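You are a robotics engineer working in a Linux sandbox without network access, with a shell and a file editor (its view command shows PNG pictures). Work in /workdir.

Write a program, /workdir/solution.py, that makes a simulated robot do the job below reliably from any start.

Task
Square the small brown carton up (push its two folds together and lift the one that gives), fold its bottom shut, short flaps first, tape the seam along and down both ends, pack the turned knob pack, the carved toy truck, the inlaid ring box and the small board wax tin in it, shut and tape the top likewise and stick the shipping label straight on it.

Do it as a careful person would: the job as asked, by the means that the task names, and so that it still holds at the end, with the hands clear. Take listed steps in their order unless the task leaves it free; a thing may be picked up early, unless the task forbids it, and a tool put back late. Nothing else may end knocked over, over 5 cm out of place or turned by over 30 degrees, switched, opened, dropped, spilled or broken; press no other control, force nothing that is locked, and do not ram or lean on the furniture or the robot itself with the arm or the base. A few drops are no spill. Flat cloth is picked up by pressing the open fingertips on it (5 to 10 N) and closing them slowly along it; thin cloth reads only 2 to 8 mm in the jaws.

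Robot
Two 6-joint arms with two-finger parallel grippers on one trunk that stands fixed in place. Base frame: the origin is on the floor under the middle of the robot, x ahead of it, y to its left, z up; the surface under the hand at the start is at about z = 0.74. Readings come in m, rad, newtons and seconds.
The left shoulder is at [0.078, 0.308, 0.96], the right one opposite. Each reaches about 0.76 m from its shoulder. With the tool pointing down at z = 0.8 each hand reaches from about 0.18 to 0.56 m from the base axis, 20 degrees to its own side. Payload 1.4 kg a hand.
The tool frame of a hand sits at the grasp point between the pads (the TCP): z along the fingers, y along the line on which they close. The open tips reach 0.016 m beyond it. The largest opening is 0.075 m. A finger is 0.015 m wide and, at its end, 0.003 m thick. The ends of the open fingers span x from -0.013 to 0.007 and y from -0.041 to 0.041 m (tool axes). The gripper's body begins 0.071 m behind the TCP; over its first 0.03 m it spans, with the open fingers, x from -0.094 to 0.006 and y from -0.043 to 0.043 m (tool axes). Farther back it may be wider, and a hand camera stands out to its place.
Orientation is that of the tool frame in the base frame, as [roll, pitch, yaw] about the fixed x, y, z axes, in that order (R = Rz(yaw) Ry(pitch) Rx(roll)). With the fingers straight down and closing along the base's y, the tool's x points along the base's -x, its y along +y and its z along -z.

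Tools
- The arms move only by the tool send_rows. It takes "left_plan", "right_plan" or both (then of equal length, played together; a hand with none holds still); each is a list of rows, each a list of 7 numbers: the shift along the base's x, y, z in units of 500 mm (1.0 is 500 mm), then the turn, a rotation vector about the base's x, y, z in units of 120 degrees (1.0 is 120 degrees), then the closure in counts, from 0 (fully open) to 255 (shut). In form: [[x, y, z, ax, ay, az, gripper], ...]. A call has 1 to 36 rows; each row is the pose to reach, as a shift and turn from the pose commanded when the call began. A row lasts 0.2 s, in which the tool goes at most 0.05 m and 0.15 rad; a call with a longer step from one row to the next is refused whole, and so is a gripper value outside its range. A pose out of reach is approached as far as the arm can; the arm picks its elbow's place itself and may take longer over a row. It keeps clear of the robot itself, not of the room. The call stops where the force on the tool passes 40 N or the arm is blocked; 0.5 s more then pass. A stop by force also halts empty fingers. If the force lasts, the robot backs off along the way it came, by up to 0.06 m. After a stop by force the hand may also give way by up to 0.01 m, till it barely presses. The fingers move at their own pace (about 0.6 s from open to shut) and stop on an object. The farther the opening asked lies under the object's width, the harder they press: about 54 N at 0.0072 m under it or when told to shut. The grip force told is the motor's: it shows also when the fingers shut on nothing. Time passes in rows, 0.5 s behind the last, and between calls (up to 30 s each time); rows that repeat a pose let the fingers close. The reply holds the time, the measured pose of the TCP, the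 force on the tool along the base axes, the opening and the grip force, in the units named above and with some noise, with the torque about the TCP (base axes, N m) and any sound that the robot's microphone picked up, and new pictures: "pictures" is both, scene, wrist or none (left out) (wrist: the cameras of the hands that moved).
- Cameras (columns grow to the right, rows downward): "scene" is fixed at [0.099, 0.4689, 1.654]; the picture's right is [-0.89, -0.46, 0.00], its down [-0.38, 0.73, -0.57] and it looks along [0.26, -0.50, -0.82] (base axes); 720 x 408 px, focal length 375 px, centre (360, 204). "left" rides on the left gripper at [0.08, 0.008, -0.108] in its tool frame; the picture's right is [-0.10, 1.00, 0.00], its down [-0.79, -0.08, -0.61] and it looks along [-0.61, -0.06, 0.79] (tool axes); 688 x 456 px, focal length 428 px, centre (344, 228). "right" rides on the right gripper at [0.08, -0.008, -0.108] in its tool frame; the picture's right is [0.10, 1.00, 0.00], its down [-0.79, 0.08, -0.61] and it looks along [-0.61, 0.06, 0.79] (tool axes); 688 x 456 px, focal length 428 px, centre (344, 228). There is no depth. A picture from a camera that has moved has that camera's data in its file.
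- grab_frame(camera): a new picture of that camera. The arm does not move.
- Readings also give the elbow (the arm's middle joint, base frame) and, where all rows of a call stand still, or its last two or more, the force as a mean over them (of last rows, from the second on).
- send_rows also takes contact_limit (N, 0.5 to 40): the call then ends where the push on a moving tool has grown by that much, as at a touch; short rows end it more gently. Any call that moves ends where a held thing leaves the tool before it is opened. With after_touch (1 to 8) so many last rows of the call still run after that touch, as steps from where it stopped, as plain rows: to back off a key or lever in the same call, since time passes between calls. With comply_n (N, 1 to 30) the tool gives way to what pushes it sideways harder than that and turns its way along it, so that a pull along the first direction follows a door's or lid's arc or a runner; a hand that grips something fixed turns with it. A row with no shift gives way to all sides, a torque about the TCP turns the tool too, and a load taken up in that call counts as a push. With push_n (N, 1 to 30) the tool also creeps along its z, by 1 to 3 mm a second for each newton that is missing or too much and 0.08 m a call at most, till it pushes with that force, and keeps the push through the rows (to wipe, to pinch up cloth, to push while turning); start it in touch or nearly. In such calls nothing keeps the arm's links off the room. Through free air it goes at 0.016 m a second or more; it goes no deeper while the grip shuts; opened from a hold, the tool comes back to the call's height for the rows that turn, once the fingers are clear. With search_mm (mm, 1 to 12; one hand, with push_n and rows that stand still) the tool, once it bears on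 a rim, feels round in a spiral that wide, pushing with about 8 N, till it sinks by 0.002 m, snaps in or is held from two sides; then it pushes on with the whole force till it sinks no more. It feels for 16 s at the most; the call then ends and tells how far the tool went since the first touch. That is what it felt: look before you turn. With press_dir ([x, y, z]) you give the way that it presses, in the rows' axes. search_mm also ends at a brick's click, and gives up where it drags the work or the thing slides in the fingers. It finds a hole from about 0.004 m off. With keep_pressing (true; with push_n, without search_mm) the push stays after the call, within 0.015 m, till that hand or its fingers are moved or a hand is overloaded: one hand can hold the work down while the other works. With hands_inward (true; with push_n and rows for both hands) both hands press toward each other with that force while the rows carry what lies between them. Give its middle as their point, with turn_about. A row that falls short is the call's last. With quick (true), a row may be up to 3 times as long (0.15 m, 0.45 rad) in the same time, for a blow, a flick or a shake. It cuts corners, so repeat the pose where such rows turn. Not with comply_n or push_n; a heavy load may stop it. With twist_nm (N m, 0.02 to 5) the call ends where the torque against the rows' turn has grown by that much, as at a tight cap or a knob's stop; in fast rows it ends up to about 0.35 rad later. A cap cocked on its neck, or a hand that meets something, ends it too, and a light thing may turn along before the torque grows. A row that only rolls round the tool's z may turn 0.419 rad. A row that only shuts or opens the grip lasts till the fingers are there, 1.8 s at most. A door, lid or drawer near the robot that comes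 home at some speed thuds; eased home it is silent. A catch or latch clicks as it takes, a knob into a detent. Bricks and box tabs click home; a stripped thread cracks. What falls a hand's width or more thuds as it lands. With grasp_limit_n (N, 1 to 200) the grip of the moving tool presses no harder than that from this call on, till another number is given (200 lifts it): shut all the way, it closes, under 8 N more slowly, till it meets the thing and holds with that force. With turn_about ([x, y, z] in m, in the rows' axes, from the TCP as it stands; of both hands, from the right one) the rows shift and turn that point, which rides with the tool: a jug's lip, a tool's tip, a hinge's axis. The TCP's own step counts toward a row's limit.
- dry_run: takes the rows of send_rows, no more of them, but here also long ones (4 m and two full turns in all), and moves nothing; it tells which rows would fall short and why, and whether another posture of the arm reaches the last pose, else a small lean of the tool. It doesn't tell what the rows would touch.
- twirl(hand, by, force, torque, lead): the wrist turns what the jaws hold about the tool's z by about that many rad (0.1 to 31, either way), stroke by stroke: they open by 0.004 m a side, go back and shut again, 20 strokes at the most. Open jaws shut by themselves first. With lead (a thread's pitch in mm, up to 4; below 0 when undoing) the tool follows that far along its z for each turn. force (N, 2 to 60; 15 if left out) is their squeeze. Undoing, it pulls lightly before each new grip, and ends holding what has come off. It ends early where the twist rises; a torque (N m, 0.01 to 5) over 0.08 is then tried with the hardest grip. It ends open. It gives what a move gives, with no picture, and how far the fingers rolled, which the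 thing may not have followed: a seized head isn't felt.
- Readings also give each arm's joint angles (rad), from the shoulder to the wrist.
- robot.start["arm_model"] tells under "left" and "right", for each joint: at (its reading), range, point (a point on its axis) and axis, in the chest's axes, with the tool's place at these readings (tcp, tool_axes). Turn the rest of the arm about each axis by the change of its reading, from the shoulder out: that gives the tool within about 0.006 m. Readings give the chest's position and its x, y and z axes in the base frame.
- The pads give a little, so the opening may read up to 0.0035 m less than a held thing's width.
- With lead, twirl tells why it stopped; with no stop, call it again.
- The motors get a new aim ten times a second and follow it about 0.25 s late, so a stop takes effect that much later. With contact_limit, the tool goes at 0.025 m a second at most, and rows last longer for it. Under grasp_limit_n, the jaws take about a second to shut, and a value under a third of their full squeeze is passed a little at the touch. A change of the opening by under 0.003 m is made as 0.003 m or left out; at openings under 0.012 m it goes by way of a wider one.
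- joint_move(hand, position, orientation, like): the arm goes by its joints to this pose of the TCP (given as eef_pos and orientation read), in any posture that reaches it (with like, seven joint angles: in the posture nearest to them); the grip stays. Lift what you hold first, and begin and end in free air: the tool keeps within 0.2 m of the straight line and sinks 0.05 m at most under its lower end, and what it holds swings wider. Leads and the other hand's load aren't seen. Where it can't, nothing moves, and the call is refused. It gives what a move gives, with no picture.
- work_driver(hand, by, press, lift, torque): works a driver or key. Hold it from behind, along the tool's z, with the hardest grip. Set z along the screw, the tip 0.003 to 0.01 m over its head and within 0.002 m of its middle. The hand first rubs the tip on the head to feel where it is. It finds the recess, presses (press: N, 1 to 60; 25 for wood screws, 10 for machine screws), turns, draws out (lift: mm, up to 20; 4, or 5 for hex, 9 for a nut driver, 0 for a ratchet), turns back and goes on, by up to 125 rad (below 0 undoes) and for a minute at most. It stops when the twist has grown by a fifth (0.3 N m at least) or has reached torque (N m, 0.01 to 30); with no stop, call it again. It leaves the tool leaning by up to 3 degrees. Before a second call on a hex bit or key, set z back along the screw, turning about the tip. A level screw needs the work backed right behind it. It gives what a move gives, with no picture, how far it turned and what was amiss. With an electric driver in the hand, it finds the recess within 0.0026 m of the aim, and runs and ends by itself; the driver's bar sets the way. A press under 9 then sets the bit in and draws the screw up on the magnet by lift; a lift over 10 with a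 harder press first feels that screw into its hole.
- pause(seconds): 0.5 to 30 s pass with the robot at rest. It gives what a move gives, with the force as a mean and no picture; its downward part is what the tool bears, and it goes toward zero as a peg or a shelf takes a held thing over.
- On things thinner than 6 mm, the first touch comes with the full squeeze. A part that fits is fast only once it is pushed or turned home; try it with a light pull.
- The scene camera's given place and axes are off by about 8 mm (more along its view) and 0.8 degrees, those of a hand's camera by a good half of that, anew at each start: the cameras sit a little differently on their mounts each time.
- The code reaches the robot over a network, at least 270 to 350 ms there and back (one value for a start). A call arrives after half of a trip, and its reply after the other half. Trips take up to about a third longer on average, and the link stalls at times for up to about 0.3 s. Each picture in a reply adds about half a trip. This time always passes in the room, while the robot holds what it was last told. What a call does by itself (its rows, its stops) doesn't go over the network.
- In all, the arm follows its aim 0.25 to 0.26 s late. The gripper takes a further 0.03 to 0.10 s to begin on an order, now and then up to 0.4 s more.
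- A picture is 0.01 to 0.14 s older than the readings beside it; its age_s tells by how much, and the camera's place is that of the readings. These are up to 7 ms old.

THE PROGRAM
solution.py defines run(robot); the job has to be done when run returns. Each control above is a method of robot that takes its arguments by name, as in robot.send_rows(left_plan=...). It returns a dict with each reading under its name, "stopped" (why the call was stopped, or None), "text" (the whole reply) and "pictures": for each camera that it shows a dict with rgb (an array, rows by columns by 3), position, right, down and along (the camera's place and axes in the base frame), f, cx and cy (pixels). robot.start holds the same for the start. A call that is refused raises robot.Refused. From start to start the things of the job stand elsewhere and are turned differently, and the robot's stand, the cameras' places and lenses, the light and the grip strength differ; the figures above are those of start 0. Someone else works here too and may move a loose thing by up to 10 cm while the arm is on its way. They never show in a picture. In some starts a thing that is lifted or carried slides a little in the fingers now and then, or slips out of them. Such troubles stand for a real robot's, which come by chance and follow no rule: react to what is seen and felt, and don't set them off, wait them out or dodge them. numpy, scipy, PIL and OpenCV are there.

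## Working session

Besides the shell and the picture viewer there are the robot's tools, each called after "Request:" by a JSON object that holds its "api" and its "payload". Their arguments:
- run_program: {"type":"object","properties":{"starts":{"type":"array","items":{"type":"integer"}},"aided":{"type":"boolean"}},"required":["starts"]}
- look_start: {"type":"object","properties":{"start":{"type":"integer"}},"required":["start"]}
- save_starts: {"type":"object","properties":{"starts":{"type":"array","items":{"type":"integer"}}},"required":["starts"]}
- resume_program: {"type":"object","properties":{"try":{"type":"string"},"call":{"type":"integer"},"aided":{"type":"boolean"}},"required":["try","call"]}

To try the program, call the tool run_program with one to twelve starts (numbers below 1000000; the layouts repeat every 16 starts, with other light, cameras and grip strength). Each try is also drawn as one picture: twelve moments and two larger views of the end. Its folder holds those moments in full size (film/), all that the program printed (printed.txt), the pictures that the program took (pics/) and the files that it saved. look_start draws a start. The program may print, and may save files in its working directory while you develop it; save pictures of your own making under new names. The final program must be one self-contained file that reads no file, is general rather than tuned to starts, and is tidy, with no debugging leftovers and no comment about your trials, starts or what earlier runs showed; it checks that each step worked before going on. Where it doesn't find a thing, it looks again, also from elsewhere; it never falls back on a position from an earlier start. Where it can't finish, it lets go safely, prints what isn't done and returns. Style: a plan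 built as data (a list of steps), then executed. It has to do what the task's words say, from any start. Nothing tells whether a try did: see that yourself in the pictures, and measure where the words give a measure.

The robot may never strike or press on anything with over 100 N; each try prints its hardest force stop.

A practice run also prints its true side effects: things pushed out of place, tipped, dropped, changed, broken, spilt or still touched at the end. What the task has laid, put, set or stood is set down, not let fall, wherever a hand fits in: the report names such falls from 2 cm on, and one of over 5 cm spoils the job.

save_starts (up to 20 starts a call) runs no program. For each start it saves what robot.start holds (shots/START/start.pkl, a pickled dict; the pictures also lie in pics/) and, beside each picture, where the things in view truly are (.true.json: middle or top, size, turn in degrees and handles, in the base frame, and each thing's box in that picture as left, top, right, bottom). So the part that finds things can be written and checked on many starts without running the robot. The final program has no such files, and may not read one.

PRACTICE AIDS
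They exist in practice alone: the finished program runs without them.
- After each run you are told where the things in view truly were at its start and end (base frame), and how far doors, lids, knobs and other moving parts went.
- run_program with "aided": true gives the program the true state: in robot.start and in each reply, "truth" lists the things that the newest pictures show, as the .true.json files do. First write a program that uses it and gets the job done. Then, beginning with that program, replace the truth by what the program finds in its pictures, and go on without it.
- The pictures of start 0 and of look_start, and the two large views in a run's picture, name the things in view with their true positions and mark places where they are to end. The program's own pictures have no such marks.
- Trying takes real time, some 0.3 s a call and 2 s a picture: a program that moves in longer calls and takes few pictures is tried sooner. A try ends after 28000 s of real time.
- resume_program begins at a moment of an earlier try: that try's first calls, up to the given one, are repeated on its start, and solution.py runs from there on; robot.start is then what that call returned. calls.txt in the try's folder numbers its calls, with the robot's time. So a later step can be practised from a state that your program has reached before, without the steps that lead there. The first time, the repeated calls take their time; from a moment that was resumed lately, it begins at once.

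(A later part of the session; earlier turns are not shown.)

View /workdir/runs/102_start66/film.png

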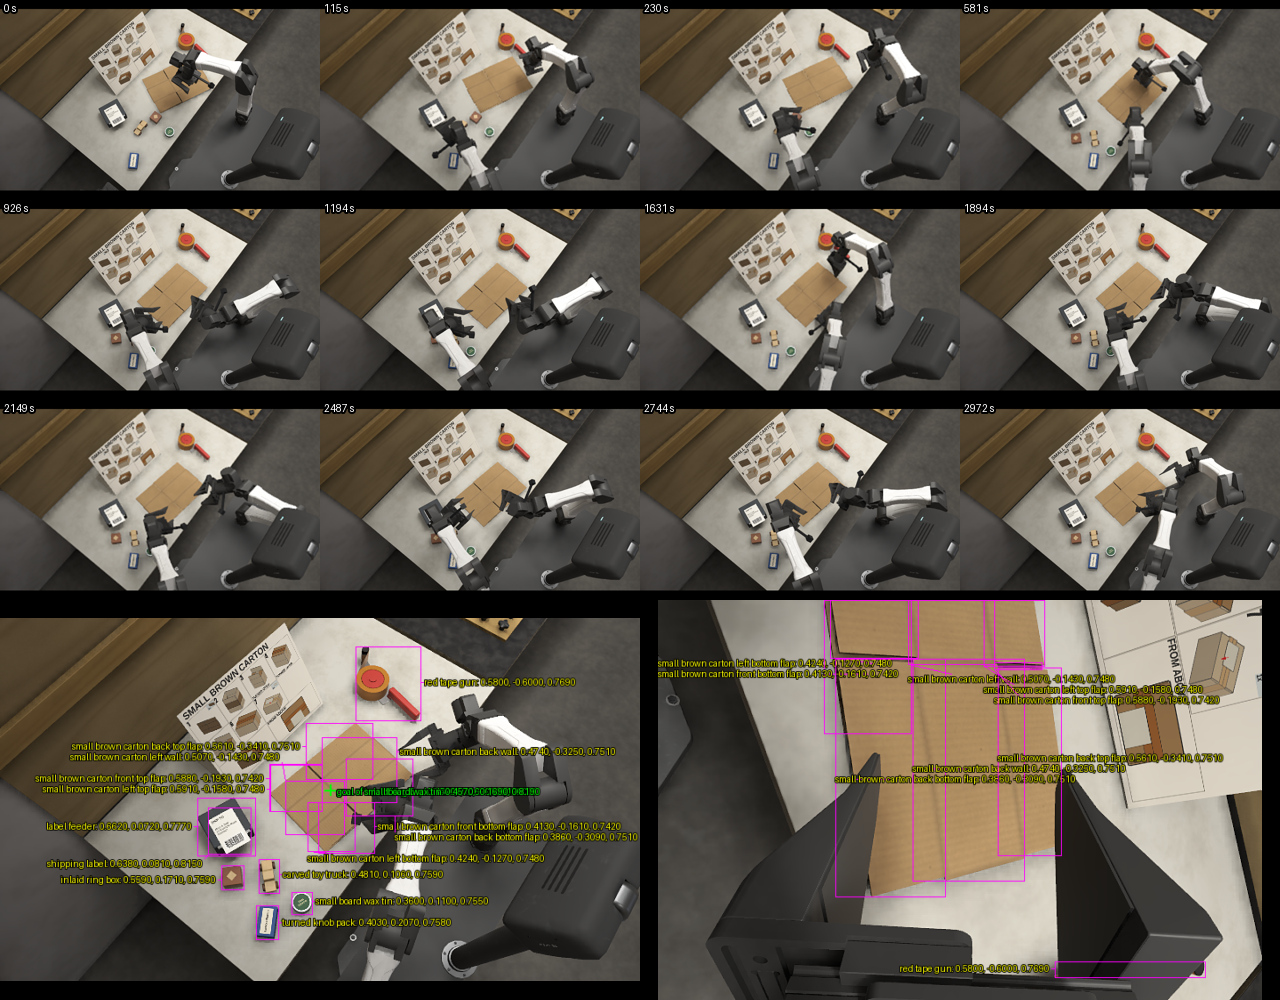

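```bash
cd /workdir && cat fin/b_bot.py
```

```text
# ---------------------------------------------------------------- moving

class Way:
    """A waypoint: the tool point pt at p, the tool turned to R, the fingers gap mm open, exerting the force F at pt.

    None keeps what is. With joints, the way there is straight in joint angles rather than in space.
    """

    def __init__(self, p=None, R=None, gap=None, F=ZERO, pt=TIP, joints=False):
        self.p, self.R, self.gap, self.F, self.pt, self.joints = p, R, gap, V(*F), pt, joints

    def but(self, **changes):
        other = copy.copy(self); vars(other).update(changes)
        return other

    def back(self, mm, up=0):
        """The same, drawn back along the tool and raised, without force."""
        return self.but(p=self.p + (UP * up - self.R[:, 2] * mm) / 1000, F=ZERO)

    def solve(self, hand): return ik(hand, self.p - self.R @ self.pt, self.R)


def joint_way(hand, q, gap=None): return Way(*fk(hand, q), gap, pt=ZERO, joints=True)


class Arm:
    """One arm: where it is meant to be, and the aim that puts it there in spite of soft joints and friction."""
    adrift = False                      # whether the robot's command may differ from the one last sent

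    def __init__(self, hand, reply):
        self.hand = hand
        self.offset = np.zeros(6)       # true joint angles less the readings
        self.take(reply); self.reset(); self.release()
        self.opening = 75 if self.gap > 70 else 0

    def take(self, reply):
        self.read = V(*reply[self.hand + '_eef_pos']), Rotation.from_euler('xyz', reply[self.hand + '_orientation']).as_matrix()
        self.q_read = ik(self.hand, *self.read)[0]
        self.gap = reply[self.hand + '_finger_gap'] * 1000

    def relax(self):
        """Takes the place where the arm is for its goal."""
        self.q = self.q_read + self.offset
        self.slip, self.trim, self.push = np.zeros((3, 6))

    def reset(self):
        self.sent = self.read
        self.relax()

    def release(self):
        self.load = None                # where a held weight acts, in the tool frame, and that weight
        self.held = np.zeros((0, 3))    # points on a held thing, in the tool frame

    def holds(self): return self.load is not None and self.gap > 10

    def pose(self, pt=TIP):
        p, R = fk(self.hand, self.q_read + self.offset)
        return p + R @ pt, R

    def goal(self, pt=TIP):
        p, R = fk(self.hand, self.q)
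        return Way(p + R @ pt, R, pt=pt)

    def give(self, q, pt, F): return jacobian(self.hand, q, pt).T @ F / STIFF

    def exerts(self, pt=TIP):
        """The force that the hand exerts at pt, from how far the joints trail their aim."""
        q = self.q_read + self.offset
        trail = ik(self.hand, *self.sent)[0] - self.q_read - self.slip * DRAG
        if self.load: trail -= self.give(q, self.load[0], UP * self.load[1])
        return np.linalg.lstsq(jacobian(self.hand, q, pt).T / (STIFF * DRAG)[:, None], trail / DRAG, rcond=None)[0]

    def solve(self, p, R, pt):
        q = ik(self.hand, p - R @ pt, R)[0]
        if norm(fk(self.hand, q)[0] + R @ pt - p) > 1e-4 or to_limits(q - self.offset).min() < -0.03:
            raise Trouble(f'the {self.hand} arm cannot reach {np.round(p, 3)}')
        return q

    def ends(self, way):
        now = self.goal(way.pt)
        return now.p, now.R, now.p if way.p is None else way.p, now.R if way.R is None else way.R

    def count(self, way, step, turn):
        p0, R0, p1, R1 = self.ends(way)
        joints = abs(self.solve(p1, R1, way.pt) - self.q).max()
        return math.ceil(max(norm(p1 - p0) * 1000 / step, norm(logR(R1 @ R0.T)) / turn, joints / turn, 1) - 1e-6)

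    def rows(self, way, n):
        p0, R0, p1, R1 = self.ends(way); turn = logR(R1 @ R0.T)
        q0, q1 = self.q, self.solve(p1, R1, way.pt)
        push0, push1 = self.push, self.give(q1, way.pt, way.F)
        if way.gap is not None: self.opening = way.gap
        rows = []
        for k in np.arange(1, n + 1) / n:
            q = q0 + (q1 - q0) * k if way.joints else self.solve(p0 + (p1 - p0) * k, rotv(turn * k) @ R0, way.pt)
            self.slip = np.clip(self.slip + (q - self.q) / 0.003, -1, 1)
            self.trim = self.trim * np.exp(-abs(q - self.q) / 0.015)
            self.q, self.push = q, push0 + (push1 - push0) * k
            aim = q - self.offset + self.slip * DRAG + self.push + self.trim
            if self.load: aim += self.give(q, self.load[0], UP * self.load[1])
            rows.append((*fk(self.hand, np.clip(aim, Q_LOW + 0.008, Q_HIGH - 0.008)), counts(self.opening)))
        return rows


def clearance(hand, q, points, boxes):
    """How far an arm, with these points in its tool frame, stays from the table and the boxes."""
    p, R = fk(hand, q); P = p + points @ R.T
    return min(P[:, 2].min() - TABLE, distance(P, boxes).min(), arm_room(hand, q, boxes).min())


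class Bot:
    """Both arms, and the calls that move them."""

    def __init__(self, robot):
        self.robot, self.reply = robot, robot.start
        self.arms = {hand: Arm(hand, robot.start) for hand in HANDS}
        self.left, self.right = self.arms.values()
        self.rng, self.heard, self.stopped = np.random.default_rng(0), '', None
        self.near, self.sides = 0.35, (-0.6, 0.3)       # the table's near edge (x), and its right and left edges (y)

    def call(self, name, **args):
        self.reply = getattr(self.robot, name)(**args)
        if 'left_eef_pos' in self.reply:
            for arm in self.arms.values(): arm.take(self.reply)
        self.heard += ''.join(line for line in self.reply.get('text', '').splitlines() if line.startswith('heard'))
        return self.reply

    def realign(self):
        """Rows are relative, so an arm is told its pose anew after a stop, or where its rows have fallen short."""
        for arm in filter(lambda arm: arm.adrift, self.arms.values()):
            with contextlib.suppress(self.robot.Refused):
                self.call('joint_move', hand=arm.hand, position=arm.sent[0].tolist(), like=list(self.reply[arm.hand + '_joint angles']),
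                          orientation=Rotation.from_matrix(arm.sent[1]).as_euler('xyz').tolist())
                arm.adrift = False

    def own_room(self, hand):
        """A function of an arm's posture: how far the robot reckons it to be from its body and from the other arm."""
        other = balls(OTHER[hand], ik(OTHER[hand], *self.arms[OTHER[hand]].sent)[0])

        def room(q):
            X, r = balls(hand, q - self.arms[hand].offset)
            return min(leeway(hand, X, r), apart(X, r, *other))
        return room

    def spare(self, ways):
        """How far the robot would reckon the arms to be apart, were they sent to these waypoints."""
        sent = {hand: copy.copy(arm).rows(ways[hand], 1)[0][:2] if hand in ways else arm.sent for hand, arm in self.arms.items()}
        return apart(*(part for hand in HANDS for part in balls(hand, ik(hand, *sent[hand])[0])))

    def move(self, ways, step=30, turn=0.12, hold=0, **options):
        """Plays each hand's waypoints together, in rows of step mm. False where the robot stopped them."""
        ways = {self.arms[h]: w if isinstance(w, list) else [w] for h, w in ways.items()}
        rows, before = {a: [] for a in ways}, {a: dict(vars(a)) for a in ways}
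        try:
            for k in range(max(map(len, ways.values()))):
                now = {a: w[k] for a, w in ways.items() if k < len(w)}
                n = max(a.count(w, step, turn) for a, w in now.items())
                for a in ways: rows[a] += a.rows(now[a], n) if a in now else rows[a][-1:] * n
        except Trouble:
            for a in ways: vars(a).update(before[a])
            raise
        short = [{a: (*a.sent, 0) for a in ways}]
        for row in zip(*rows.values()):
            pairs = {a: (p0, R0, p - p0, logR(R @ R0.T), grip) for (a, (p0, R0, _)), (p, R, grip) in zip(short[-1].items(), row)}
            n = math.ceil(max(max(norm(d) / 0.048, norm(t) / 0.145, 0.001) for _, _, d, t, _ in pairs.values()))
            short += [{a: (p + d * j / n, rotv(t * j / n) @ R, grip) for a, (p, R, d, t, grip) in pairs.items()} for j in range(1, n + 1)]
        short = short[1:] + short[-1:] * hold
        for k in range(0, len(short), 36):
            part = short[k:k + 36]
            plans = {a.hand + '_plan': [[*map(float, (p - a.sent[0]) / 0.5), *map(float, logR(R @ a.sent[1].T) / rad(120)), grip]
                                        for p, R, grip in (row[a] for row in part)] for a in ways}
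            self.call('send_rows', **plans, **options)
            self.stopped = self.reply['stopped']
            if self.stopped or 'out of reach' in self.reply['text']:
                for a in self.arms.values() if self.stopped else ways:
                    a.reset(); a.adrift = True
                    if f'({a.hand} hand): the held thing left' in str(self.stopped): a.release()
                self.realign()
                return False
            for a in ways: a.sent = part[-1][a][:2]
        return True

    def play(self, ways, **options):
        """Like move, where the work cannot go on after a stop."""
        if not self.move(ways, **options) and self.stopped: raise Trouble(self.stopped.split(';')[0])

    def settle(self, *hands, within=1.5, tries=2):
        """Takes out what is left between goal and readings, in free air."""
        for _ in range(tries):
            off = [a for a in map(self.arms.get, hands) if norm(a.pose()[0] - a.goal().p) > within / 1000]
            if not off: return
            for a in off:
                miss = a.q - a.q_read - a.offset
                miss *= abs(miss) > 0.002
                slip = np.where(miss == 0, a.slip, np.sign(miss))
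                a.trim, a.slip = a.trim + miss * (0.5 + 0.5 * (slip * a.slip > 0.5)), slip
            self.move({a.hand: Way() for a in off}, hold=1)

    def route(self, hand, goal, gap, boxes, wanted):
        """Joint postures that lead a hand to the posture goal, clear of the boxes and of the other arm.

        What the hand holds stays over the table.
        """
        arm, own_room = self.arms[hand], self.own_room(hand)
        points = np.vstack([hand_points(gap / 1000), hand_points(arm.gap / 1000)[:len(FINGER)], arm.held])
        ends = [(fk(hand, q), V(clearance(hand, q, points, boxes) - 0.004, own_room(q) - 0.002)) for q in (arm.q, goal)]

        def free(q):
            p = fk(hand, q)[0]
            need = np.min([(wanted, wanted - 0.015)] + [have + 0.15 * norm(p - p0) for (p0, _), have in ends], 0)
            over_table = not arm.load or p[0] > min(max(self.near + 0.06, 0.26), *(p0[0] - 0.01 for (p0, _), _ in ends))
            return over_table and own_room(q) > need[1] and clearance(hand, q, points, boxes) > need[0]

        def open_between(a, b): return all(map(free, np.linspace(a, b, int(abs(b - a).max() / 0.045) + 3)[1:-1]))

        def shortened(path):
            k = next(k for k in range(len(path) - 1, 0, -1) if k == 1 or open_between(path[0], path[k]))
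            return [path[k]] + (shortened(path[k:]) if k + 1 < len(path) else [])

        def guesses(k):
            """Postures about k from the ends of the way, or that far above it."""
            (p, R), _ = ends[self.rng.integers(2)]
            q, margin = ik(hand, p + (UP - R[:, 2] * self.rng.uniform() + self.rng.normal(size=3) * 0.5) * k, rotv(self.rng.normal(size=3) * k * 2) @ R)
            yield arm.q + (goal - arm.q) * np.clip(self.rng.uniform(-0.3, 1.3), 0, 1) + V(0, -2.2, self.rng.uniform(-1, 1), 0, 0, 0) * k
            if margin > 0.08: yield from (q, q + (goal - arm.q) * self.rng.uniform(-0.6, 0.6) * (self.rng.random(6) < 0.5))

        if open_between(arm.q, goal): return [goal]
        trees = [[arm.q]], [[goal]]     # the free paths from each end
        for spread in np.linspace(0.02, 0.3, 300):
            for q in guesses(spread * self.rng.uniform(0.3, 1.5)):
                if to_limits(q - arm.offset).min() < 0.06 or not free(q): continue
                reached = []
                for paths in trees:
                    nearest = sorted(paths, key=lambda path: norm((path[-1] - q) * V(1, 1, 1, 0.6, 0.6, 0.4)))[:2]
                    path = next((path for path in nearest if open_between(path[-1], q)), None)
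                    if path: paths.append(path + [q]); reached.append(path)
                if len(reached) == 2: return shortened(reached[0] + [q] + reached[1][::-1])
        raise NoWay(f'the {hand} hand finds no free way')

    def travel(self, hand, way, boxes, turn=0.13):
        """Takes a hand through free air to a waypoint, or as near to it as the robot lets it."""
        arm = self.arms[hand]; gap = arm.opening if way.gap is None else way.gap
        options = {} if arm.load else {'grasp_limit_n': FULL_SQUEEZE}
        for wanted in (0.025, 0.04, 0.055):
            path = self.route(hand, arm.solve(way.p, way.R, way.pt), gap, boxes, wanted)
            if self.move({hand: [joint_way(hand, q, gap) for q in path]}, step=45, turn=turn, hold=1, **options): return self.realign()
            if self.stopped: break
            if norm(arm.pose(way.pt)[0] - way.p) < 0.015: return
        raise Trouble(f'the {hand} hand was stopped on its way')
```

```bash
cd /workdir && sed -n 40,140p runs/102_start83/log.txt | cut -c1-170
```

```text
#88 l[-46 68 38] F[-0 -0 2] r[119 -46 50] F[0 0 -0] 
  see #97 [328 -224 -90] 0.81 n5 err[-2 -2 -0]-1
  Dragging -0.01 0.03 5 -56 -6 22 0 138 -7 6 3 | 0.7
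  Dragging -0.01 0.03 5 -56 -6 22 0 138 -7 6 3 | 0.7
#100 l[-56 -6 44] F[0 0 -1] 
#101 l[-56 -7 42] F[0 0 -1] 
#102 l[-62 -11 5] F[1 1 -7] r[137 -11 10] F[0 1 -10] 
#103 l[-62 22 4] F[2 3 -8] r[135 -18 11] F[0 -3 -7] lW=2 c[346 -228 742]-99/0
  ['[6 -2]', '[-6 7]']
#104 l[-60 26 5] F[2 3 -7] r[135 -20 11] F[-1 -4 -5] lW=2 c[349 -230 742]-100/0
  ['[1 -0]', '[-4 7]']
#105 l[-60 27 5] F[2 4 -7] r[134 -20 11] F[-2 -4 -5] 
  ['[1 -0]', '[-4 7]']
#106 l[-60 27 5] F[2 4 -7] r[133 -20 11] F[-2 -5 -5] lW=2 c[349 -230 742]-101/0
#107 l[-60 25 6] F[-0 0 -5] r[135 -18 11] F[-1 -0 -5] 
#108 l[-63 24 38] F[-0 0 1] r[134 -22 49] F[-1 0 1] lW=2 c[349 -229 742]-100/0
  see #117 [347 -228 -100] 0.84 n5 err[-1 -2 -0]-0
  Dragging 0.00 0.00 -0 -57 -80 28 5 130 -3 5 9 | 0.2
  Dragging 0.00 0.00 -0 -57 -80 28 5 130 -3 5 9 | 0.2
  #118 NOTE None ['right hand out of reach, approached as far as the arm can: row 8 (row 8: the arm would meet the other arm; short by 0.00']
  #119 realigned right
#122 l[-57 -80 44] F[0 0 -1] 
#123 l[-59 -81 39] F[0 0 -1] 
#124 l[-62 -84 6] F[1 1 -8] r[130 -7 10] F[-0 1 -10] lW=2 c[348 -229 742]-100/0
#125 l[-41 10 5] F[1 2 -7] r[163 -26 11] F[2 -2 -8] lW=2 c[381 -291 742]-130/0
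  ['[-0 -4]', '[1 1]']
#126 l[-41 9 6] F[-0 -0 -5] r[162 -26 11] F[0 -0 -4] 
#127 l[-44 10 37] F[-0 -1 2] r[163 -27 50] F[0 0 0] lW=2 c[381 -288 742]-129/0
  see #136 [380 -287 -129] 0.83 n5 err[0 -1 -0]-0
  Squaring -38 55 35 189 29 | 0.3
#139 l[-40 -143 20] F[-0 -1 2] 
#140 l[-39 -143 22] F[-0 -1 2] 
  ledge -121 [-1.7 -1.8 -1.7 -2.1 -1.9 -2.2 -1.9 -1.8 0.1 5.8]
#169 l[-39 -144 17] F[-1 -2 2] 
  see #178 [379 -287 -129] 0.78 n5 err[0 -2 -0]-0
  Squaring -39 54 36 188 29 | 0.4
#181 r[280 -45 27] F[0 0 0] 
  ledge -121 [-1.8 -1.8 -1.6 -1.7 -1.8 -1.8 -1.9 -1.8 -2.0 5.5]
#210 l[-41 -144 15] F[-0 -1 2] 
  see #219 [380 -287 -129] 0.88 n5 err[-0 -1 -0]-0
  Squaring -38 55 35 188 29 | 0.3
  ledge -123 [-2.1 -2.0 -2.1 -2.2 -2.1 -2.0 -1.9 -2.2 5.1]
#246 l[-40 -130 -3] F[-1 1 -11] 
    1 -3.2
#247 r[275 -46 2] F[-1 0 -2] 
#248 r[256 -45 4] F[-2 -0 1] lW=2 c[382 -288 742]-129/0
#249 r[244 -39 64] F[-3 -1 5] bb=2 lW=17 c[388 -281 782]-125/19
  #250 NOTE stopped in row 2 (left hand): the force on the tool passed its limit at 40 N (the readings []
  #251 realigned left
  #252 realigned right
#252 r[242 -37 68] F[0 0 0] lW=3 c[404 -287 747]-125/3
#254 r[182 -45 124] F[1 0 1] 
#255 l[-39 -143 19] F[-0 -1 1] 
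  see #264 [407 -285 -125] 0.95 n5 err[-3 1 -5]-0
  Squaring -32 68 34 180 29 | 14.1
  Dragging -0.03 -0.01 5 -71 -79 28 7 129 -1 5 11 | 0.2
  gun #264 0.0 r10[373 -640 20][373 -700 0]
#268 r[384 144 71] F[-0 -0 0] g55 
#269 r[378 146 52] F[0 -0 -0] g55 
#270 r[379 149 54] F[0 -0 -1] g55 
#271 r[377 150 26] F[0 -0 -0] g55 
#272 r[376 149 24] F[-0 -0 0] g22 
#273 r[375 150 78] F[0 -0 1] g22 
#275 r[417 163 43] F[-0 -0 -1] g22 
#276 r[413 164 19] F[0 0 -1] g22 
#277 r[414 167 19] F[-0 -0 -1] g22 
#278 r[417 163 25] F[-0 -0 -0] g22 
#279 r[417 162 24] F[-0 -0 0] g55 
#280 r[418 157 86] F[-0 -0 1] g55 
  Dragging -0.03 -0.01 5 -71 -79 28 7 129 -1 5 11 | 0.2
#284 l[-72 -74 43] F[-0 -0 -0] 
#285 l[-72 -82 38] F[-0 0 0] 
#286 l[-73 -86 4] F[0 1 -7] r[131 -5 10] F[-0 1 -10] lW=2 c[400 -286 742]-125/0
#287 l[-60 -89 4] F[-1 2 -7] r[152 -25 11] F[-3 0 -8] lW=2 c[378 -298 742]-129/0
  ['[-1 -2]', '[-5 5]']
#288 l[-60 -89 4] F[-1 2 -7] r[152 -25 11] F[-3 -1 -8] 
  ['[-1 -2]', '[-5 5]']
#289 l[-60 -89 4] F[-1 3 -8] r[151 -25 11] F[-3 -2 -8] 
  ['[-1 -2]', '[-5 4]']
#290 l[-60 -89 4] F[-1 3 -8] r[151 -26 11] F[-4 -2 -8] 
#291 l[-58 -90 5] F[0 0 -5] r[154 -25 11] F[-1 -0 -5] 
#292 l[-61 -91 35] F[-0 -0 1] r[153 -26 50] F[-1 -0 0] lW=2 c[378 -295 742]-128/0
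  see #301 [377 -294 -128] 0.89 n5 err[-0 -1 -0]-0
  Squaring -39 49 38 180 29 | 0.5
  ledge -121 [-0.9 -1.0 -1.1 -1.3 -1.4 -1.7 -1.5 -1.4 1.2 6.9]
#326 l[-41 -128 -2] F[-0 2 -12] 
    2 -1.7
#327 r[276 -46 2] F[-1 0 -2] 
#328 r[256 -45 4] F[-2 -0 1] lW=2 c[380 -295 742]-127/0
#329 r[243 -38 66] F[-3 -1 5] bb=2 lW=18 c[385 -287 783]-123/20
#330 r[9 -47 99] F[0 0 0] lW=3 c[403 -276 745]-120/2
#332 r[183 -46 124] F[0 -0 -0] 
#333 l[-39 -142 19] F[-1 -2 2] 
  see #340 [406 -273 -120] 0.87 n4 err[-4 1 -3]-0
  TROUBLE #340 square: the carton does not open
#341 l[-148 -137 362] F[-1 -1 0] r[147 -43 263] F[-0 0 -0] 
  see #352 [403 -276 -120] 0.60 n5 err[-0 0 -3]-0
  Squaring -39 51 37 180 29 | 9.1
  Dragging -0.02 -0.00 12 -48 -82 28 8 131 -3 5 11 | 0.1
  Dragging -0.02 -0.00 12 -48 -82 28 8 131 -3 5 11 | 0.1
#355 l[-48 -82 34] F[0 0 -1] r[131 -3 34] F[-0 0 -0] 
```

```bash
cd /workdir && cat /tmp/p1.py; grep -n -A12 "^def tool" fin/a_kin.py; grep -n -E "^(TIP|FINGER|ZERO|UP)" -A3 fin/a_kin.py | head -30
```

```text
import glob,re
for f in sorted(glob.glob('runs/099_*/log.txt')+glob.glob('runs/10[01]_*/log.txt')):
    L=open(f).read().split('\n'); sq=''
    for i,l in enumerate(L):
        if l.startswith('  Squaring'): sq=l[11:]
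        if l.startswith('  ledge'):
            y=int(l.split()[1]); h=[float(x) for x in re.search(r'\[(.*)\]',l).group(1).split()]; t=sorted(h[:3])[1]
            blk=L[i+1:i+12]; pos=next((re.search(r'l\[(.*?)\] F\[(.*?)\]',b).groups() for b in blk[:1] if 'l[' in b),None)
            bk=next((b.split() for b in blk[:2] if re.match(r'    [\d.]+ -?[\d.]+$',b)),None)
            res=[re.search(r'lW=(\d+).*c\[(.*?)\](.*)',b).groups() for b in blk if 'lW=' in b and 'c[' in b and b.startswith('#')]
            see=next((b for b in L[i:] if b.startswith('  see')),'')
            print(f[5:-8],sq,'|',y,[round(x-t,1) for x in h[-4:]],bk and (bk[0],round(float(bk[1])-t,1)),pos,[r[0]+' '+r[2] for r in res[-3:]],re.findall(r'sk\d+',see))
115:def tool(az=0, tilt=0, roll=0):
116-    """The tool leaning by tilt from straight down so that it points towards az, then rolled."""
117-    return Rz(az) @ Ry(-tilt) @ DOWN @ Rz(roll)
118-
119-
120-def chain(hand, q):
121-    """The tool's place and turn, and a point on each joint's axis with that axis."""
122-    s, base = SIDE[hand], shoulder(hand)
123-    Z = Rz(-s * deg(q[0])); start = base + Z[:, 0] * 0.02
124-    elbow = start + Z @ V(math.sin(q[1]), 0, math.cos(q[1])) * UPPER
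125-    a = q[1] + q[2] - math.pi / 2
126-    wrist = elbow + Z @ V(math.cos(a - FORE_UP), 0, -math.sin(a - FORE_UP)) * FORE
127-    A = Z @ Ry(deg(a + q[3]) - 90); B = A @ Rx(s * (deg(q[4]) - 90)); R = B @ Rz(s * deg(q[5])) @ DOWN
45:ZERO, UP, LEVEL = V(0, 0, 0), V(0, 0, 1), np.eye(3)
46-DOWN = np.diag(V(-1, 1, -1))
47-SIGNS = np.array(list(itertools.product((-1, 1), repeat=3)), float)
48-BALL = np.array([unit(v) for v in itertools.product((-1, 0, 1), repeat=3) if any(v)])
--
98:UPPER, FORE, FORE_UP, WRIST = 0.264, math.hypot(0.245, 0.06), math.atan2(0.06, 0.245), 0.074
99-WRIST_TO_TCP = V(0.044, 0, 0.1663)
100:TIP = V(-0.002, 0, 0.016)                       # the end of the shut fingers, in the tool frame
101-FULL_SQUEEZE = 200
102-STIFF = V(65, 65, 65, 12, 10, 10)               # N m per rad by which a joint trails its aim
103-DRAG = V(4.5, 10, 8.5, 7.5, 6, 7) / 1000        # rad by which friction holds a joint back
--
200:FINGER, FINGER_SIDE = np.vstack([finger_points(0, -1), finger_points(0, 1)]), np.repeat((-1, 1), len(finger_points(0, 1)))
201-
202-
203-def hand_points(gap):
```

View /workdir/runs/102_start83/film.png

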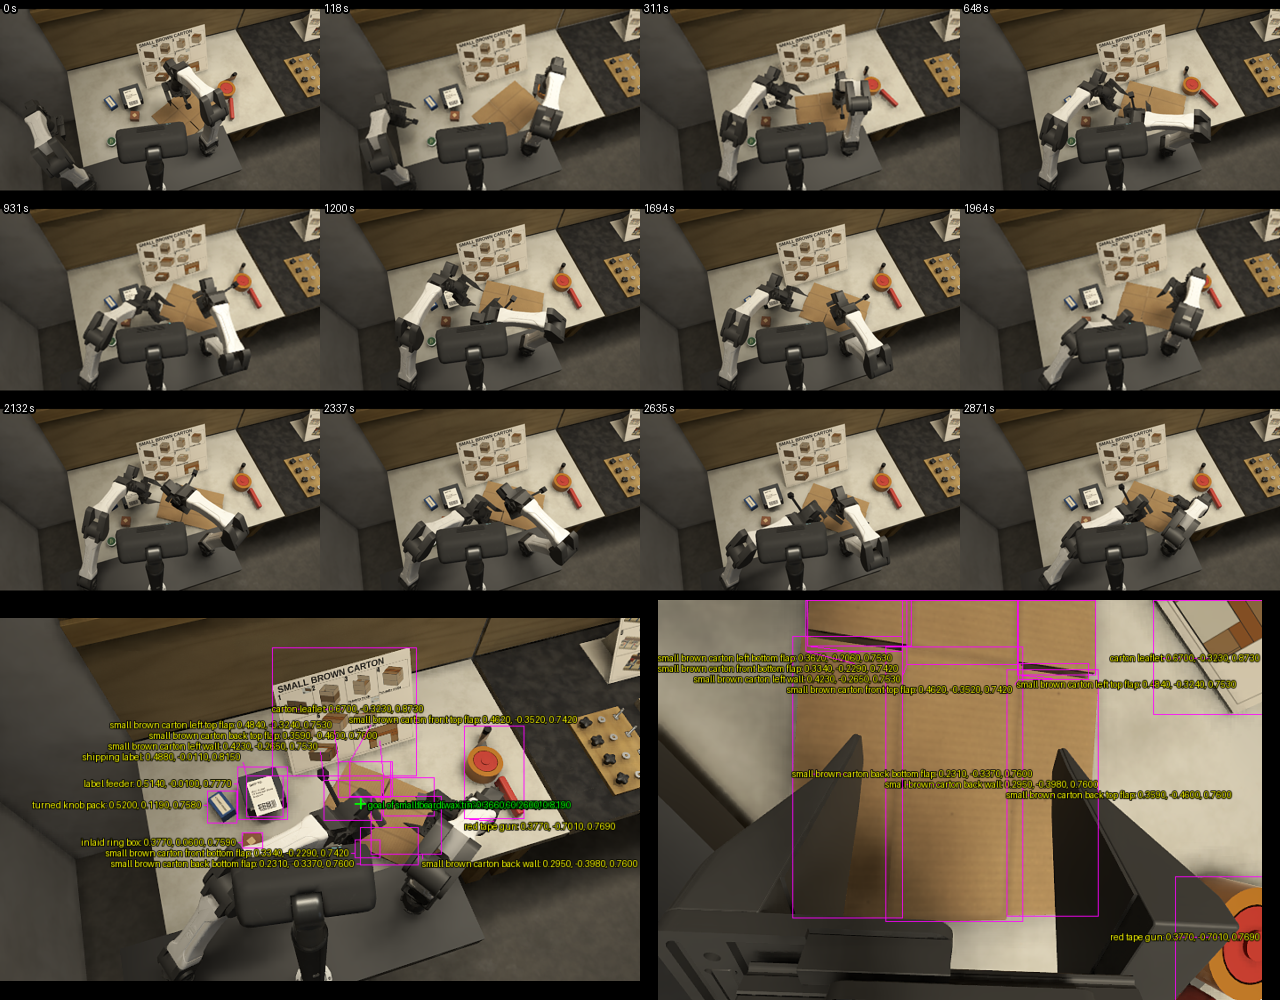

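```bash
cd /workdir && sed -i "s#sorted(glob.glob('runs/099_\*/log.txt')+glob.glob('runs/10\[01\]_\*/log.txt'))#sorted(glob.glob('runs/09[5-9]_*/log.txt')+glob.glob('runs/10[012]_*/log.txt'))#" /tmp/p1.py && python3 /tmp/p1.py | grep -v "102_start66" | awk '{print}' | cut -c1-170 | sed 's/_start/_/; s/, / /g; s/'"'"'//g' | sort -k3,3n | head -90
```

```text
100_51 -24 22 31 171 28 | 1.7 | -115 [0.1 2.4 3.0 3.1] (0 -0.2) (-27 -122 1 1 3 -13) [5 -86/0 24 -85/1 7 -87/0] []
100_51 -43 24 27 172 29 | 1.4 | -119 [0.4 2.4 2.8 2.8] (0 -0.4) (-47 -124 0 0 2 -13) [5 -86/0 29 -86/0 10 -87/0] []
100_51 -43 24 27 172 29 | 1.5 | -117 [-0.4 2.5 2.5 7.9] (3.5 -0.7) (-52 -125 1 -1 2 -12) [3 -87/0 32 -86/0 10 -89/0] []
100_51 -44 24 27 171 28 | 1.4 | -121 [0.5 2.2 2.5 3.0] (0 -0.2) (-49 -124 0 -0 2 -12) [3 -86/0 28 -86/0 9 -88/0] []
099_35 -61 26 30 153 27 | 0.9 | -121 [-0.2 2.8 2.8 6.8] (3.5 0.0) None [] [sk86]
100_51 -38 26 31 164 28 | 0.9 | -119 [-0.2 2.2 2.9 2.8] (0 -0.8) (-42 -122 1 0 2 -13) [4 -86/0 32 -86/0 8 -86/0] []
100_51 -36 27 30 168 28 | 1.0 | -117 [0.1 1.7 1.7 2.5] (0 -0.7) (-37 -125 1 1 3 -14) [5 -86/0 34 -86/0 10 -86/0] []
100_51 -37 27 27 177 29 | 1.2 | -117 [0.3 2.8 3.0 3.1] (0 -0.2) (-39 -123 0 1 3 -13) [4 -90/0 26 -90/0 7 -92/0] []
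100_51 -38 27 26 180 29 | 1.2 | -117 [0.1 -0.3 2.8 7.7] (2 -0.4) (-40 -124 1 0 2 -13) [3 -92/0 30 -92/0 8 -92/0] []
100_51 -41 27 26 180 29 | 1.1 | -123 [0.1 -0.1 3.0 7.9] (2 -0.2) (-43 -126 1 -0 2 -12) [3 -92/0 30 -92/0 9 -93/0] []
100_51 -41 27 28 172 28 | 1.2 | -117 [-0.2 2.0 2.9 7.6] (3.5 -0.7) (-51 -125 1 -1 2 -12) [4 -88/0 31 -88/0 12 -88/0] []
100_51 -36 28 26 180 29 | 1.2 | -117 [0.0 -0.1 2.9 8.1] (2 -0.5) (-36 -125 0 0 3 -13) [3 -93/0 30 -93/0 8 -93/0] []
100_51 -38 28 29 175 29 | 1.1 | -123 [-0.1 2.3 2.8 7.7] (3.5 -0.8) (-40 -127 0 -0 2 -12) [28 -89/0 12 -91/0] []
100_51 -37 29 30 168 28 | 1.1 | -121 [-0.2 0.0 2.5 8.2] (2 -1.2) (-44 -126 1 -0 2 -12) [3 -87/0 30 -87/0 11 -89/0] []
099_29 -23 31 32 158 28 | 3.2 | -121 [-0.5 2.7 2.7 2.5] (0 0.7) None [] []
100_51 -38 31 29 175 29 | 2.7 | -119 [-0.1 -0.6 2.3 7.8] None (-42 -147 24 1 1 -1) [2 -90/0 3 -90/0 30 -90/0] []
100_51 -42 33 27 176 29 | 2.8 | -119 [-0.7 -0.3 3.1 7.0] (3.5 -1.0) (-50 -128 0 -0 2 -12) [3 -90/0 30 -90/0 10 -90/0] []
100_53 7 43 40 147 21 | 0.7 | -121 [0.0 2.2 2.1 2.6] (0 -0.4) (6 -122 5 0 2 -14) [135 -61/0 91 -61/0 91 -61/0] [sk91]
102_83 -40 44 41 180 29 | 0.7 | -123 [-0.3 -0.4 1.3 6.5] (2 -1.1) (-42 -129 -2 -1 1 -11) [2 -126/0 19 -122/18 2 -120/0] []
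099_37 -4 49 35 154 23 | 3.2 | -117 [-0.2 3.0 2.4 2.4] (0 0.0) None [81 -41/90 81 -40/90] [sk89]
102_83 -39 49 38 180 29 | 0.5 | -121 [-0.5 -0.4 2.2 7.9] (2 -0.7) (-41 -128 -2 -0 2 -12) [2 -127/0 18 -123/20 3 -120/2] []
102_83 -39 50 37 180 29 | 0.4 | -121 [0.1 -0.1 1.9 6.9] (2 -1.6) (-41 -129 -3 -0 1 -11) [2 -127/0 19 -123/17 3 -122/0] []
102_83 -39 50 37 183 29 | 0.4 | -121 [0.2 0.1 2.8 7.8] (3.5 -0.7) (-41 -129 -2 -0 1 -11) [2 -128/0 17 -124/20 2 -124/0] []
102_83 -39 50 38 182 29 | 0.5 | -123 [-0.1 -0.1 -0.2 7.0] None (-41 -145 17 -0 -1 1) [2 -128/0 17 -124/20 2 -124/0] []
102_83 -39 50 38 182 29 | 0.5 | -123 [-0.1 -0.2 -0.2 6.5] (2 -1.5) (-42 -131 -3 -0 1 -11) [2 -126/0 19 -122/17 4 -121/4] []
102_83 -39 54 36 188 29 | 0.4 | -121 [-0.1 0.0 -0.2 7.3] None (-41 -144 15 -0 -1 2) [2 -129/0 17 -125/19] []
102_83 -38 55 35 183 29 | 0.3 | -123 [-0.2 -0.3 1.4 6.5] (1 -1.5) (-41 -130 -3 -0 1 -11) [18 -128/0 2 -128/0] []
102_83 -38 55 35 188 29 | 0.3 | -123 [0.1 0.2 -0.1 7.2] (1 -1.1) (-40 -130 -3 -1 1 -11) [2 -129/0 17 -125/19 3 -125/3] []
102_83 -38 55 35 189 29 | 0.3 | -121 [-0.2 -0.1 1.8 7.5] None (-39 -144 17 -1 -2 2) [] []
102_83 -38 56 35 187 29 | 0.4 | -121 [0.1 -0.2 -0.2 7.4] None None [2 -132/0 3 -133/0 6 -134/0] []
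101_67 -66 57 34 184 29 | 1.4 | -115 [0.2 -0.1 2.0 6.7] (2 -0.8) (-68 -129 -5 -0 3 -12) [132 -117/3 78 -117/2 78 -117/1] [sk78]
101_67 -67 57 34 187 29 | 1.2 | -115 [-0.4 -0.4 1.9 6.0] (2 -1.1) (-70 -128 -5 -0 2 -12) [2 -127/0 16 -123/22 2 -121/0] []
101_67 -68 57 34 185 29 | 0.2 | -119 [-0.1 -0.4 1.8 7.1] (2 -1.4) (-69 -129 -5 -0 1 -11) [18 -126/0 4 -126/0] []
102_83 -38 57 34 182 29 | 0.5 | -119 [0.0 -0.2 -0.3 6.6] (1 -1.7) (-40 -127 -4 -0 2 -12) [2 -128/0 3 -127/0] []
102_83 -38 57 35 187 29 | 0.4 | -121 [0.0 -0.2 1.3 7.0] (2 -0.8) (-40 -129 -3 -0 1 -11) [2 -130/0 16 -126/21 3 -123/2] []
102_83 -38 58 34 189 29 | 0.6 | -121 [-0.3 -0.2 1.7 7.9] None (-40 -145 16 -0 -1 1) [2 -132/0] []
099_26 -33 60 37 138 27 | 0.4 | -119 [1.3 2.5 2.6 2.4] (0 -0.7) None [85 -42/90] [sk90]
102_83 -38 60 34 185 29 | 1.5 | -121 [0.2 0.3 1.8 7.1] (1 -0.7) (-39 -129 -3 -0 1 -11) [2 -129/0 18 -125/19 4 -124/1] []
102_83 -38 60 34 187 29 | 1.4 | -121 [-0.1 0.0 -0.4 7.0] (1 -1.2) (-39 -129 -4 -0 1 -11) [2 -130/0 17 -126/19 2 -123/1] []
100_49 -32 62 32 176 29 | 1.0 | -121 [0.0 1.5 2.5 6.7] (2 -2.1) (-33 -126 1 -0 2 -12) [28 -90/0 135 -89/0 91 -89/0] [sk91]
099_30 -26 63 30 180 29 | 0.4 | -117 [0.1 1.7 2.6 6.7] (2 0.7) None [83 -43/90] [sk91]
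100_56 26 63 20 191 29 | 0.7 | -117 [-0.5 2.2 2.8 9.7] (3.5 -0.7) (22 -125 1 0 2 -12) [2 -85/0 28 -85/0 7 -86/0] []
101_65 -37 64 35 171 28 | 1.1 | -121 [0.3 -0.1 1.6 6.6] (1 -1.6) (-38 -126 -3 -1 2 -11) [135 -88/0 91 -88/0 91 -88/0] [sk91]
099_27 -32 72 35 180 29 | 0.1 | -121 [0.1 -0.1 2.7 6.9] (2 -0.2) None [86 -45/90 86 -45/90] [sk91]
099_28 -27 73 35 165 28 | 2.4 | -121 [-0.1 1.6 2.4 6.8] (2 -0.4) None [84 -45/90 84 -45/90] [sk90]
102_78 -23 73 33 180 29 | 0.2 | -117 [-0.2 2.0 2.8 7.2] (3.5 -2.9) (-25 -125 -2 -0 2 -11) [2 -89/0 2 -90/0 2 -91/0] []
099_24 -25 75 35 179 29 | 1.2 | -121 [-0.3 1.0 2.5 6.9] (2 -1.2) None [83 -44/90 83 -43/90] [sk91]
099_32 -12 75 33 160 28 | 0.3 | -123 [0.1 1.4 1.4 2.8] (0 0.4) None [85 -41/90 85 -40/90] [sk90]
099_36 -25 75 35 180 29 | 0.0 | -119 [0.0 2.3 3.0 6.7] (2 1.2) None [85 -45/90 85 -44/90] [sk90]
099_41 -25 75 35 180 29 | 0.2 | -119 [-0.3 0.9 2.9 7.5] (2 -0.8) None [86 -42/90 86 -41/90] [sk92]
100_45 -25 75 35 180 29 | 1.4 | -119 [0.2 2.9 3.0 7.6] (3.5 -0.4) (-28 -125 2 0 2 -12) [28 -102/0 132 -103/1 87 -103/0] [sk88]
100_50 -25 75 35 180 29 | 0.0 | -119 [1.1 2.7 2.5 7.9] (2 -0.3) (-24 -124 4 -0 2 -13) [135 -93/0 91 -93/0 90 -93/0] [sk92]
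100_52 -25 75 35 180 29 | 0.0 | -119 [-0.1 2.9 3.0 7.5] (2 0.0) (-26 -124 2 -0 2 -12) [28 -86/0 135 -86/0 91 -86/0] [sk91]
100_54 -25 75 35 180 29 | 1.2 | -121 [0.1 1.8 3.0 3.0] (0 -0.5) (-24 -124 4 0 3 -13) [135 -91/0 91 -91/0 90 -92/0] [sk90]
100_55 -25 75 35 180 29 | 1.8 | -117 [0.2 2.0 2.9 7.0] (2 -0.4) (-26 -122 3 -0 2 -13) [28 -86/0 135 -86/1 91 -86/0] [sk91]
100_56 -25 75 35 174 29 | 1.0 | -117 [-0.3 1.4 2.3 8.1] (3.5 -1.8) (-28 -128 0 -0 3 -11) [30 -79/0 135 -78/0 91 -78/0] [sk91]
100_57 -25 75 35 180 29 | 0.0 | -119 [-0.3 2.5 2.4 6.8] (2 -1.1) (-24 -125 1 -0 2 -12) [28 -95/0 135 -95/0 91 -95/0] [sk91]
100_59 -25 75 35 180 29 | 2.3 | -119 [0.0 2.0 2.4 7.2] (2 -0.8) (-24 -124 4 0 3 -13) [132 -106/5 89 -106/0 89 -106/0] [sk89]
101_58 -25 75 35 180 29 | 0.0 | -121 [0.0 2.7 2.7 7.4] (3.5 -1.2) (-25 -128 -0 -0 2 -12) [28 -101/0 135 -101/0 91 -101/0] [sk91]
101_60 -25 75 35 180 29 | 0.1 | -119 [1.2 2.7 2.8 7.6] (2 -1.0) (-23 -124 3 -0 2 -13) [29 -98/0 135 -98/0 91 -98/0] [sk91]
101_61 -25 75 35 180 29 | 0.6 | -119 [0.3 0.0 2.3 7.7] (3.5 -0.8) (-26 -125 -0 -0 2 -12) [28 -100/0 132 -100/0 88 -100/0] [sk88]
101_62 -25 75 35 180 29 | 0.8 | -121 [-0.4 -0.2 -0.4 7.1] None (-29 -147 12 0 -0 1) [2 -111/0] []
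101_62 -25 75 35 180 29 | 1.1 | -119 [-0.2 -0.3 1.1 6.9] (2 -1.3) (-27 -124 -1 -0 2 -12) [29 -111/0 135 -111/0 91 -111/0] [sk90]
101_62 -25 75 35 180 29 | 1.4 | -119 [0.1 1.1 2.6 7.9] None (-27 -144 16 0 -0 1) [2 -111/0 29 -111/0] []
101_64 -25 75 35 180 29 | 0.0 | -121 [-0.2 2.9 2.3 2.6] (0 -0.4) (-25 -125 4 -0 2 -13) [135 -105/0 91 -105/0 90 -105/0] [sk90]
101_69 -25 75 35 180 29 | 0.0 | -119 [-0.1 1.6 2.6 7.8] (2 -0.1) (-26 -124 1 -0 2 -12) [135 -106/0 91 -106/0 91 -106/0] [sk90]
101_70 -25 75 35 180 29 | 0.3 | -121 [0.0 -0.3 -0.3 7.2] (1 -0.6) (-26 -124 -0 -0 2 -12) [28 -97/0 135 -97/0 91 -97/0] [sk90]
101_71 -25 75 35 180 29 | 1.1 | -119 [-0.1 2.4 2.5 2.9] (0 -0.5) (-26 -123 1 -0 2 -12) [135 -91/0 91 -91/0 91 -92/0] [sk91]
101_72 -25 75 35 180 29 | 0.0 | -119 [0.1 2.7 2.9 7.5] (2 -1.3) (-24 -125 3 -0 2 -13) [29 -107/0 135 -107/0 91 -107/0] [sk92]
101_75 -25 75 35 180 29 | 0.0 | -119 [-0.1 2.0 2.4 8.5] (1 -0.4) (-25 -124 1 -0 2 -12) [29 -100/0 135 -116/8 91 -115/0] [sk90]
102_63 -25 75 35 180 29 | 0.0 | -121 [0.1 1.9 2.1 2.9] (0 0.1) (-24 -124 4 -0 2 -13) [135 -105/0 91 -105/0 90 -106/0] [sk90]
102_73 -25 75 35 180 29 | 0.0 | -121 [0.0 1.3 2.4 2.8] (0 -1.2) (-23 -126 1 -1 2 -12) [135 -109/0 91 -109/0 90 -109/0] [sk89]
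102_74 -25 75 35 180 29 | 0.0 | -121 [-0.2 1.4 2.6 7.3] (2 -1.4) (-26 -127 -0 -0 2 -12) [28 -104/0 135 -104/0 91 -104/0] [sk91]
102_76 -25 75 35 180 29 | 0.8 | -121 [0.1 1.3 2.7 2.8] (0 -0.5) (-23 -125 2 -0 3 -12) [28 -96/0 91 -96/0 90 -96/0] [sk90]
102_77 -25 75 35 180 29 | 0.5 | -117 [1.1 2.5 2.4 7.1] (2 -0.1) (-26 -121 5 0 2 -13) [134 -105/0 90 -105/0 89 -105/0] [sk89]
102_78 -25 75 35 197 29 | 0.4 | -117 [0.1 0.1 1.6 7.5] (2 -0.9) (-26 -123 0 -0 2 -11) [28 -91/0 135 -91/0 91 -91/0] [sk91]
102_81 -25 75 35 180 29 | 1.0 | -121 [-0.4 1.8 2.8 7.5] (2 -2.1) (-25 -128 -2 -0 2 -12) [29 -119/0 135 -119/0 91 -119/0] [sk90]
102_88 -25 75 35 180 29 | 0.0 | -121 [-0.3 1.7 2.6 6.8] (2 -1.2) (-24 -127 1 -1 2 -12) [29 -107/0 135 -106/0 91 -106/0] [sk91]
102_91 -26 75 35 180 29 | 0.0 | -119 [0.1 -0.2 2.6 7.6] (2 -0.8) (-27 -125 -0 -0 1 -12) [28 -113/0 135 -113/0 91 -113/0] [sk91]
099_31 -11 79 33 180 29 | 1.8 | -119 [0.0 1.7 2.6 2.9] (0 0.5) None [84 -42/90 84 -42/90] [sk90]
100_47 -8 79 33 180 29 | 0.9 | -119 [-0.1 2.3 2.7 2.3] (0 -0.5) (-8 -122 6 0 3 -13) [135 -76/0 91 -76/0 91 -77/0] [sk90]
```

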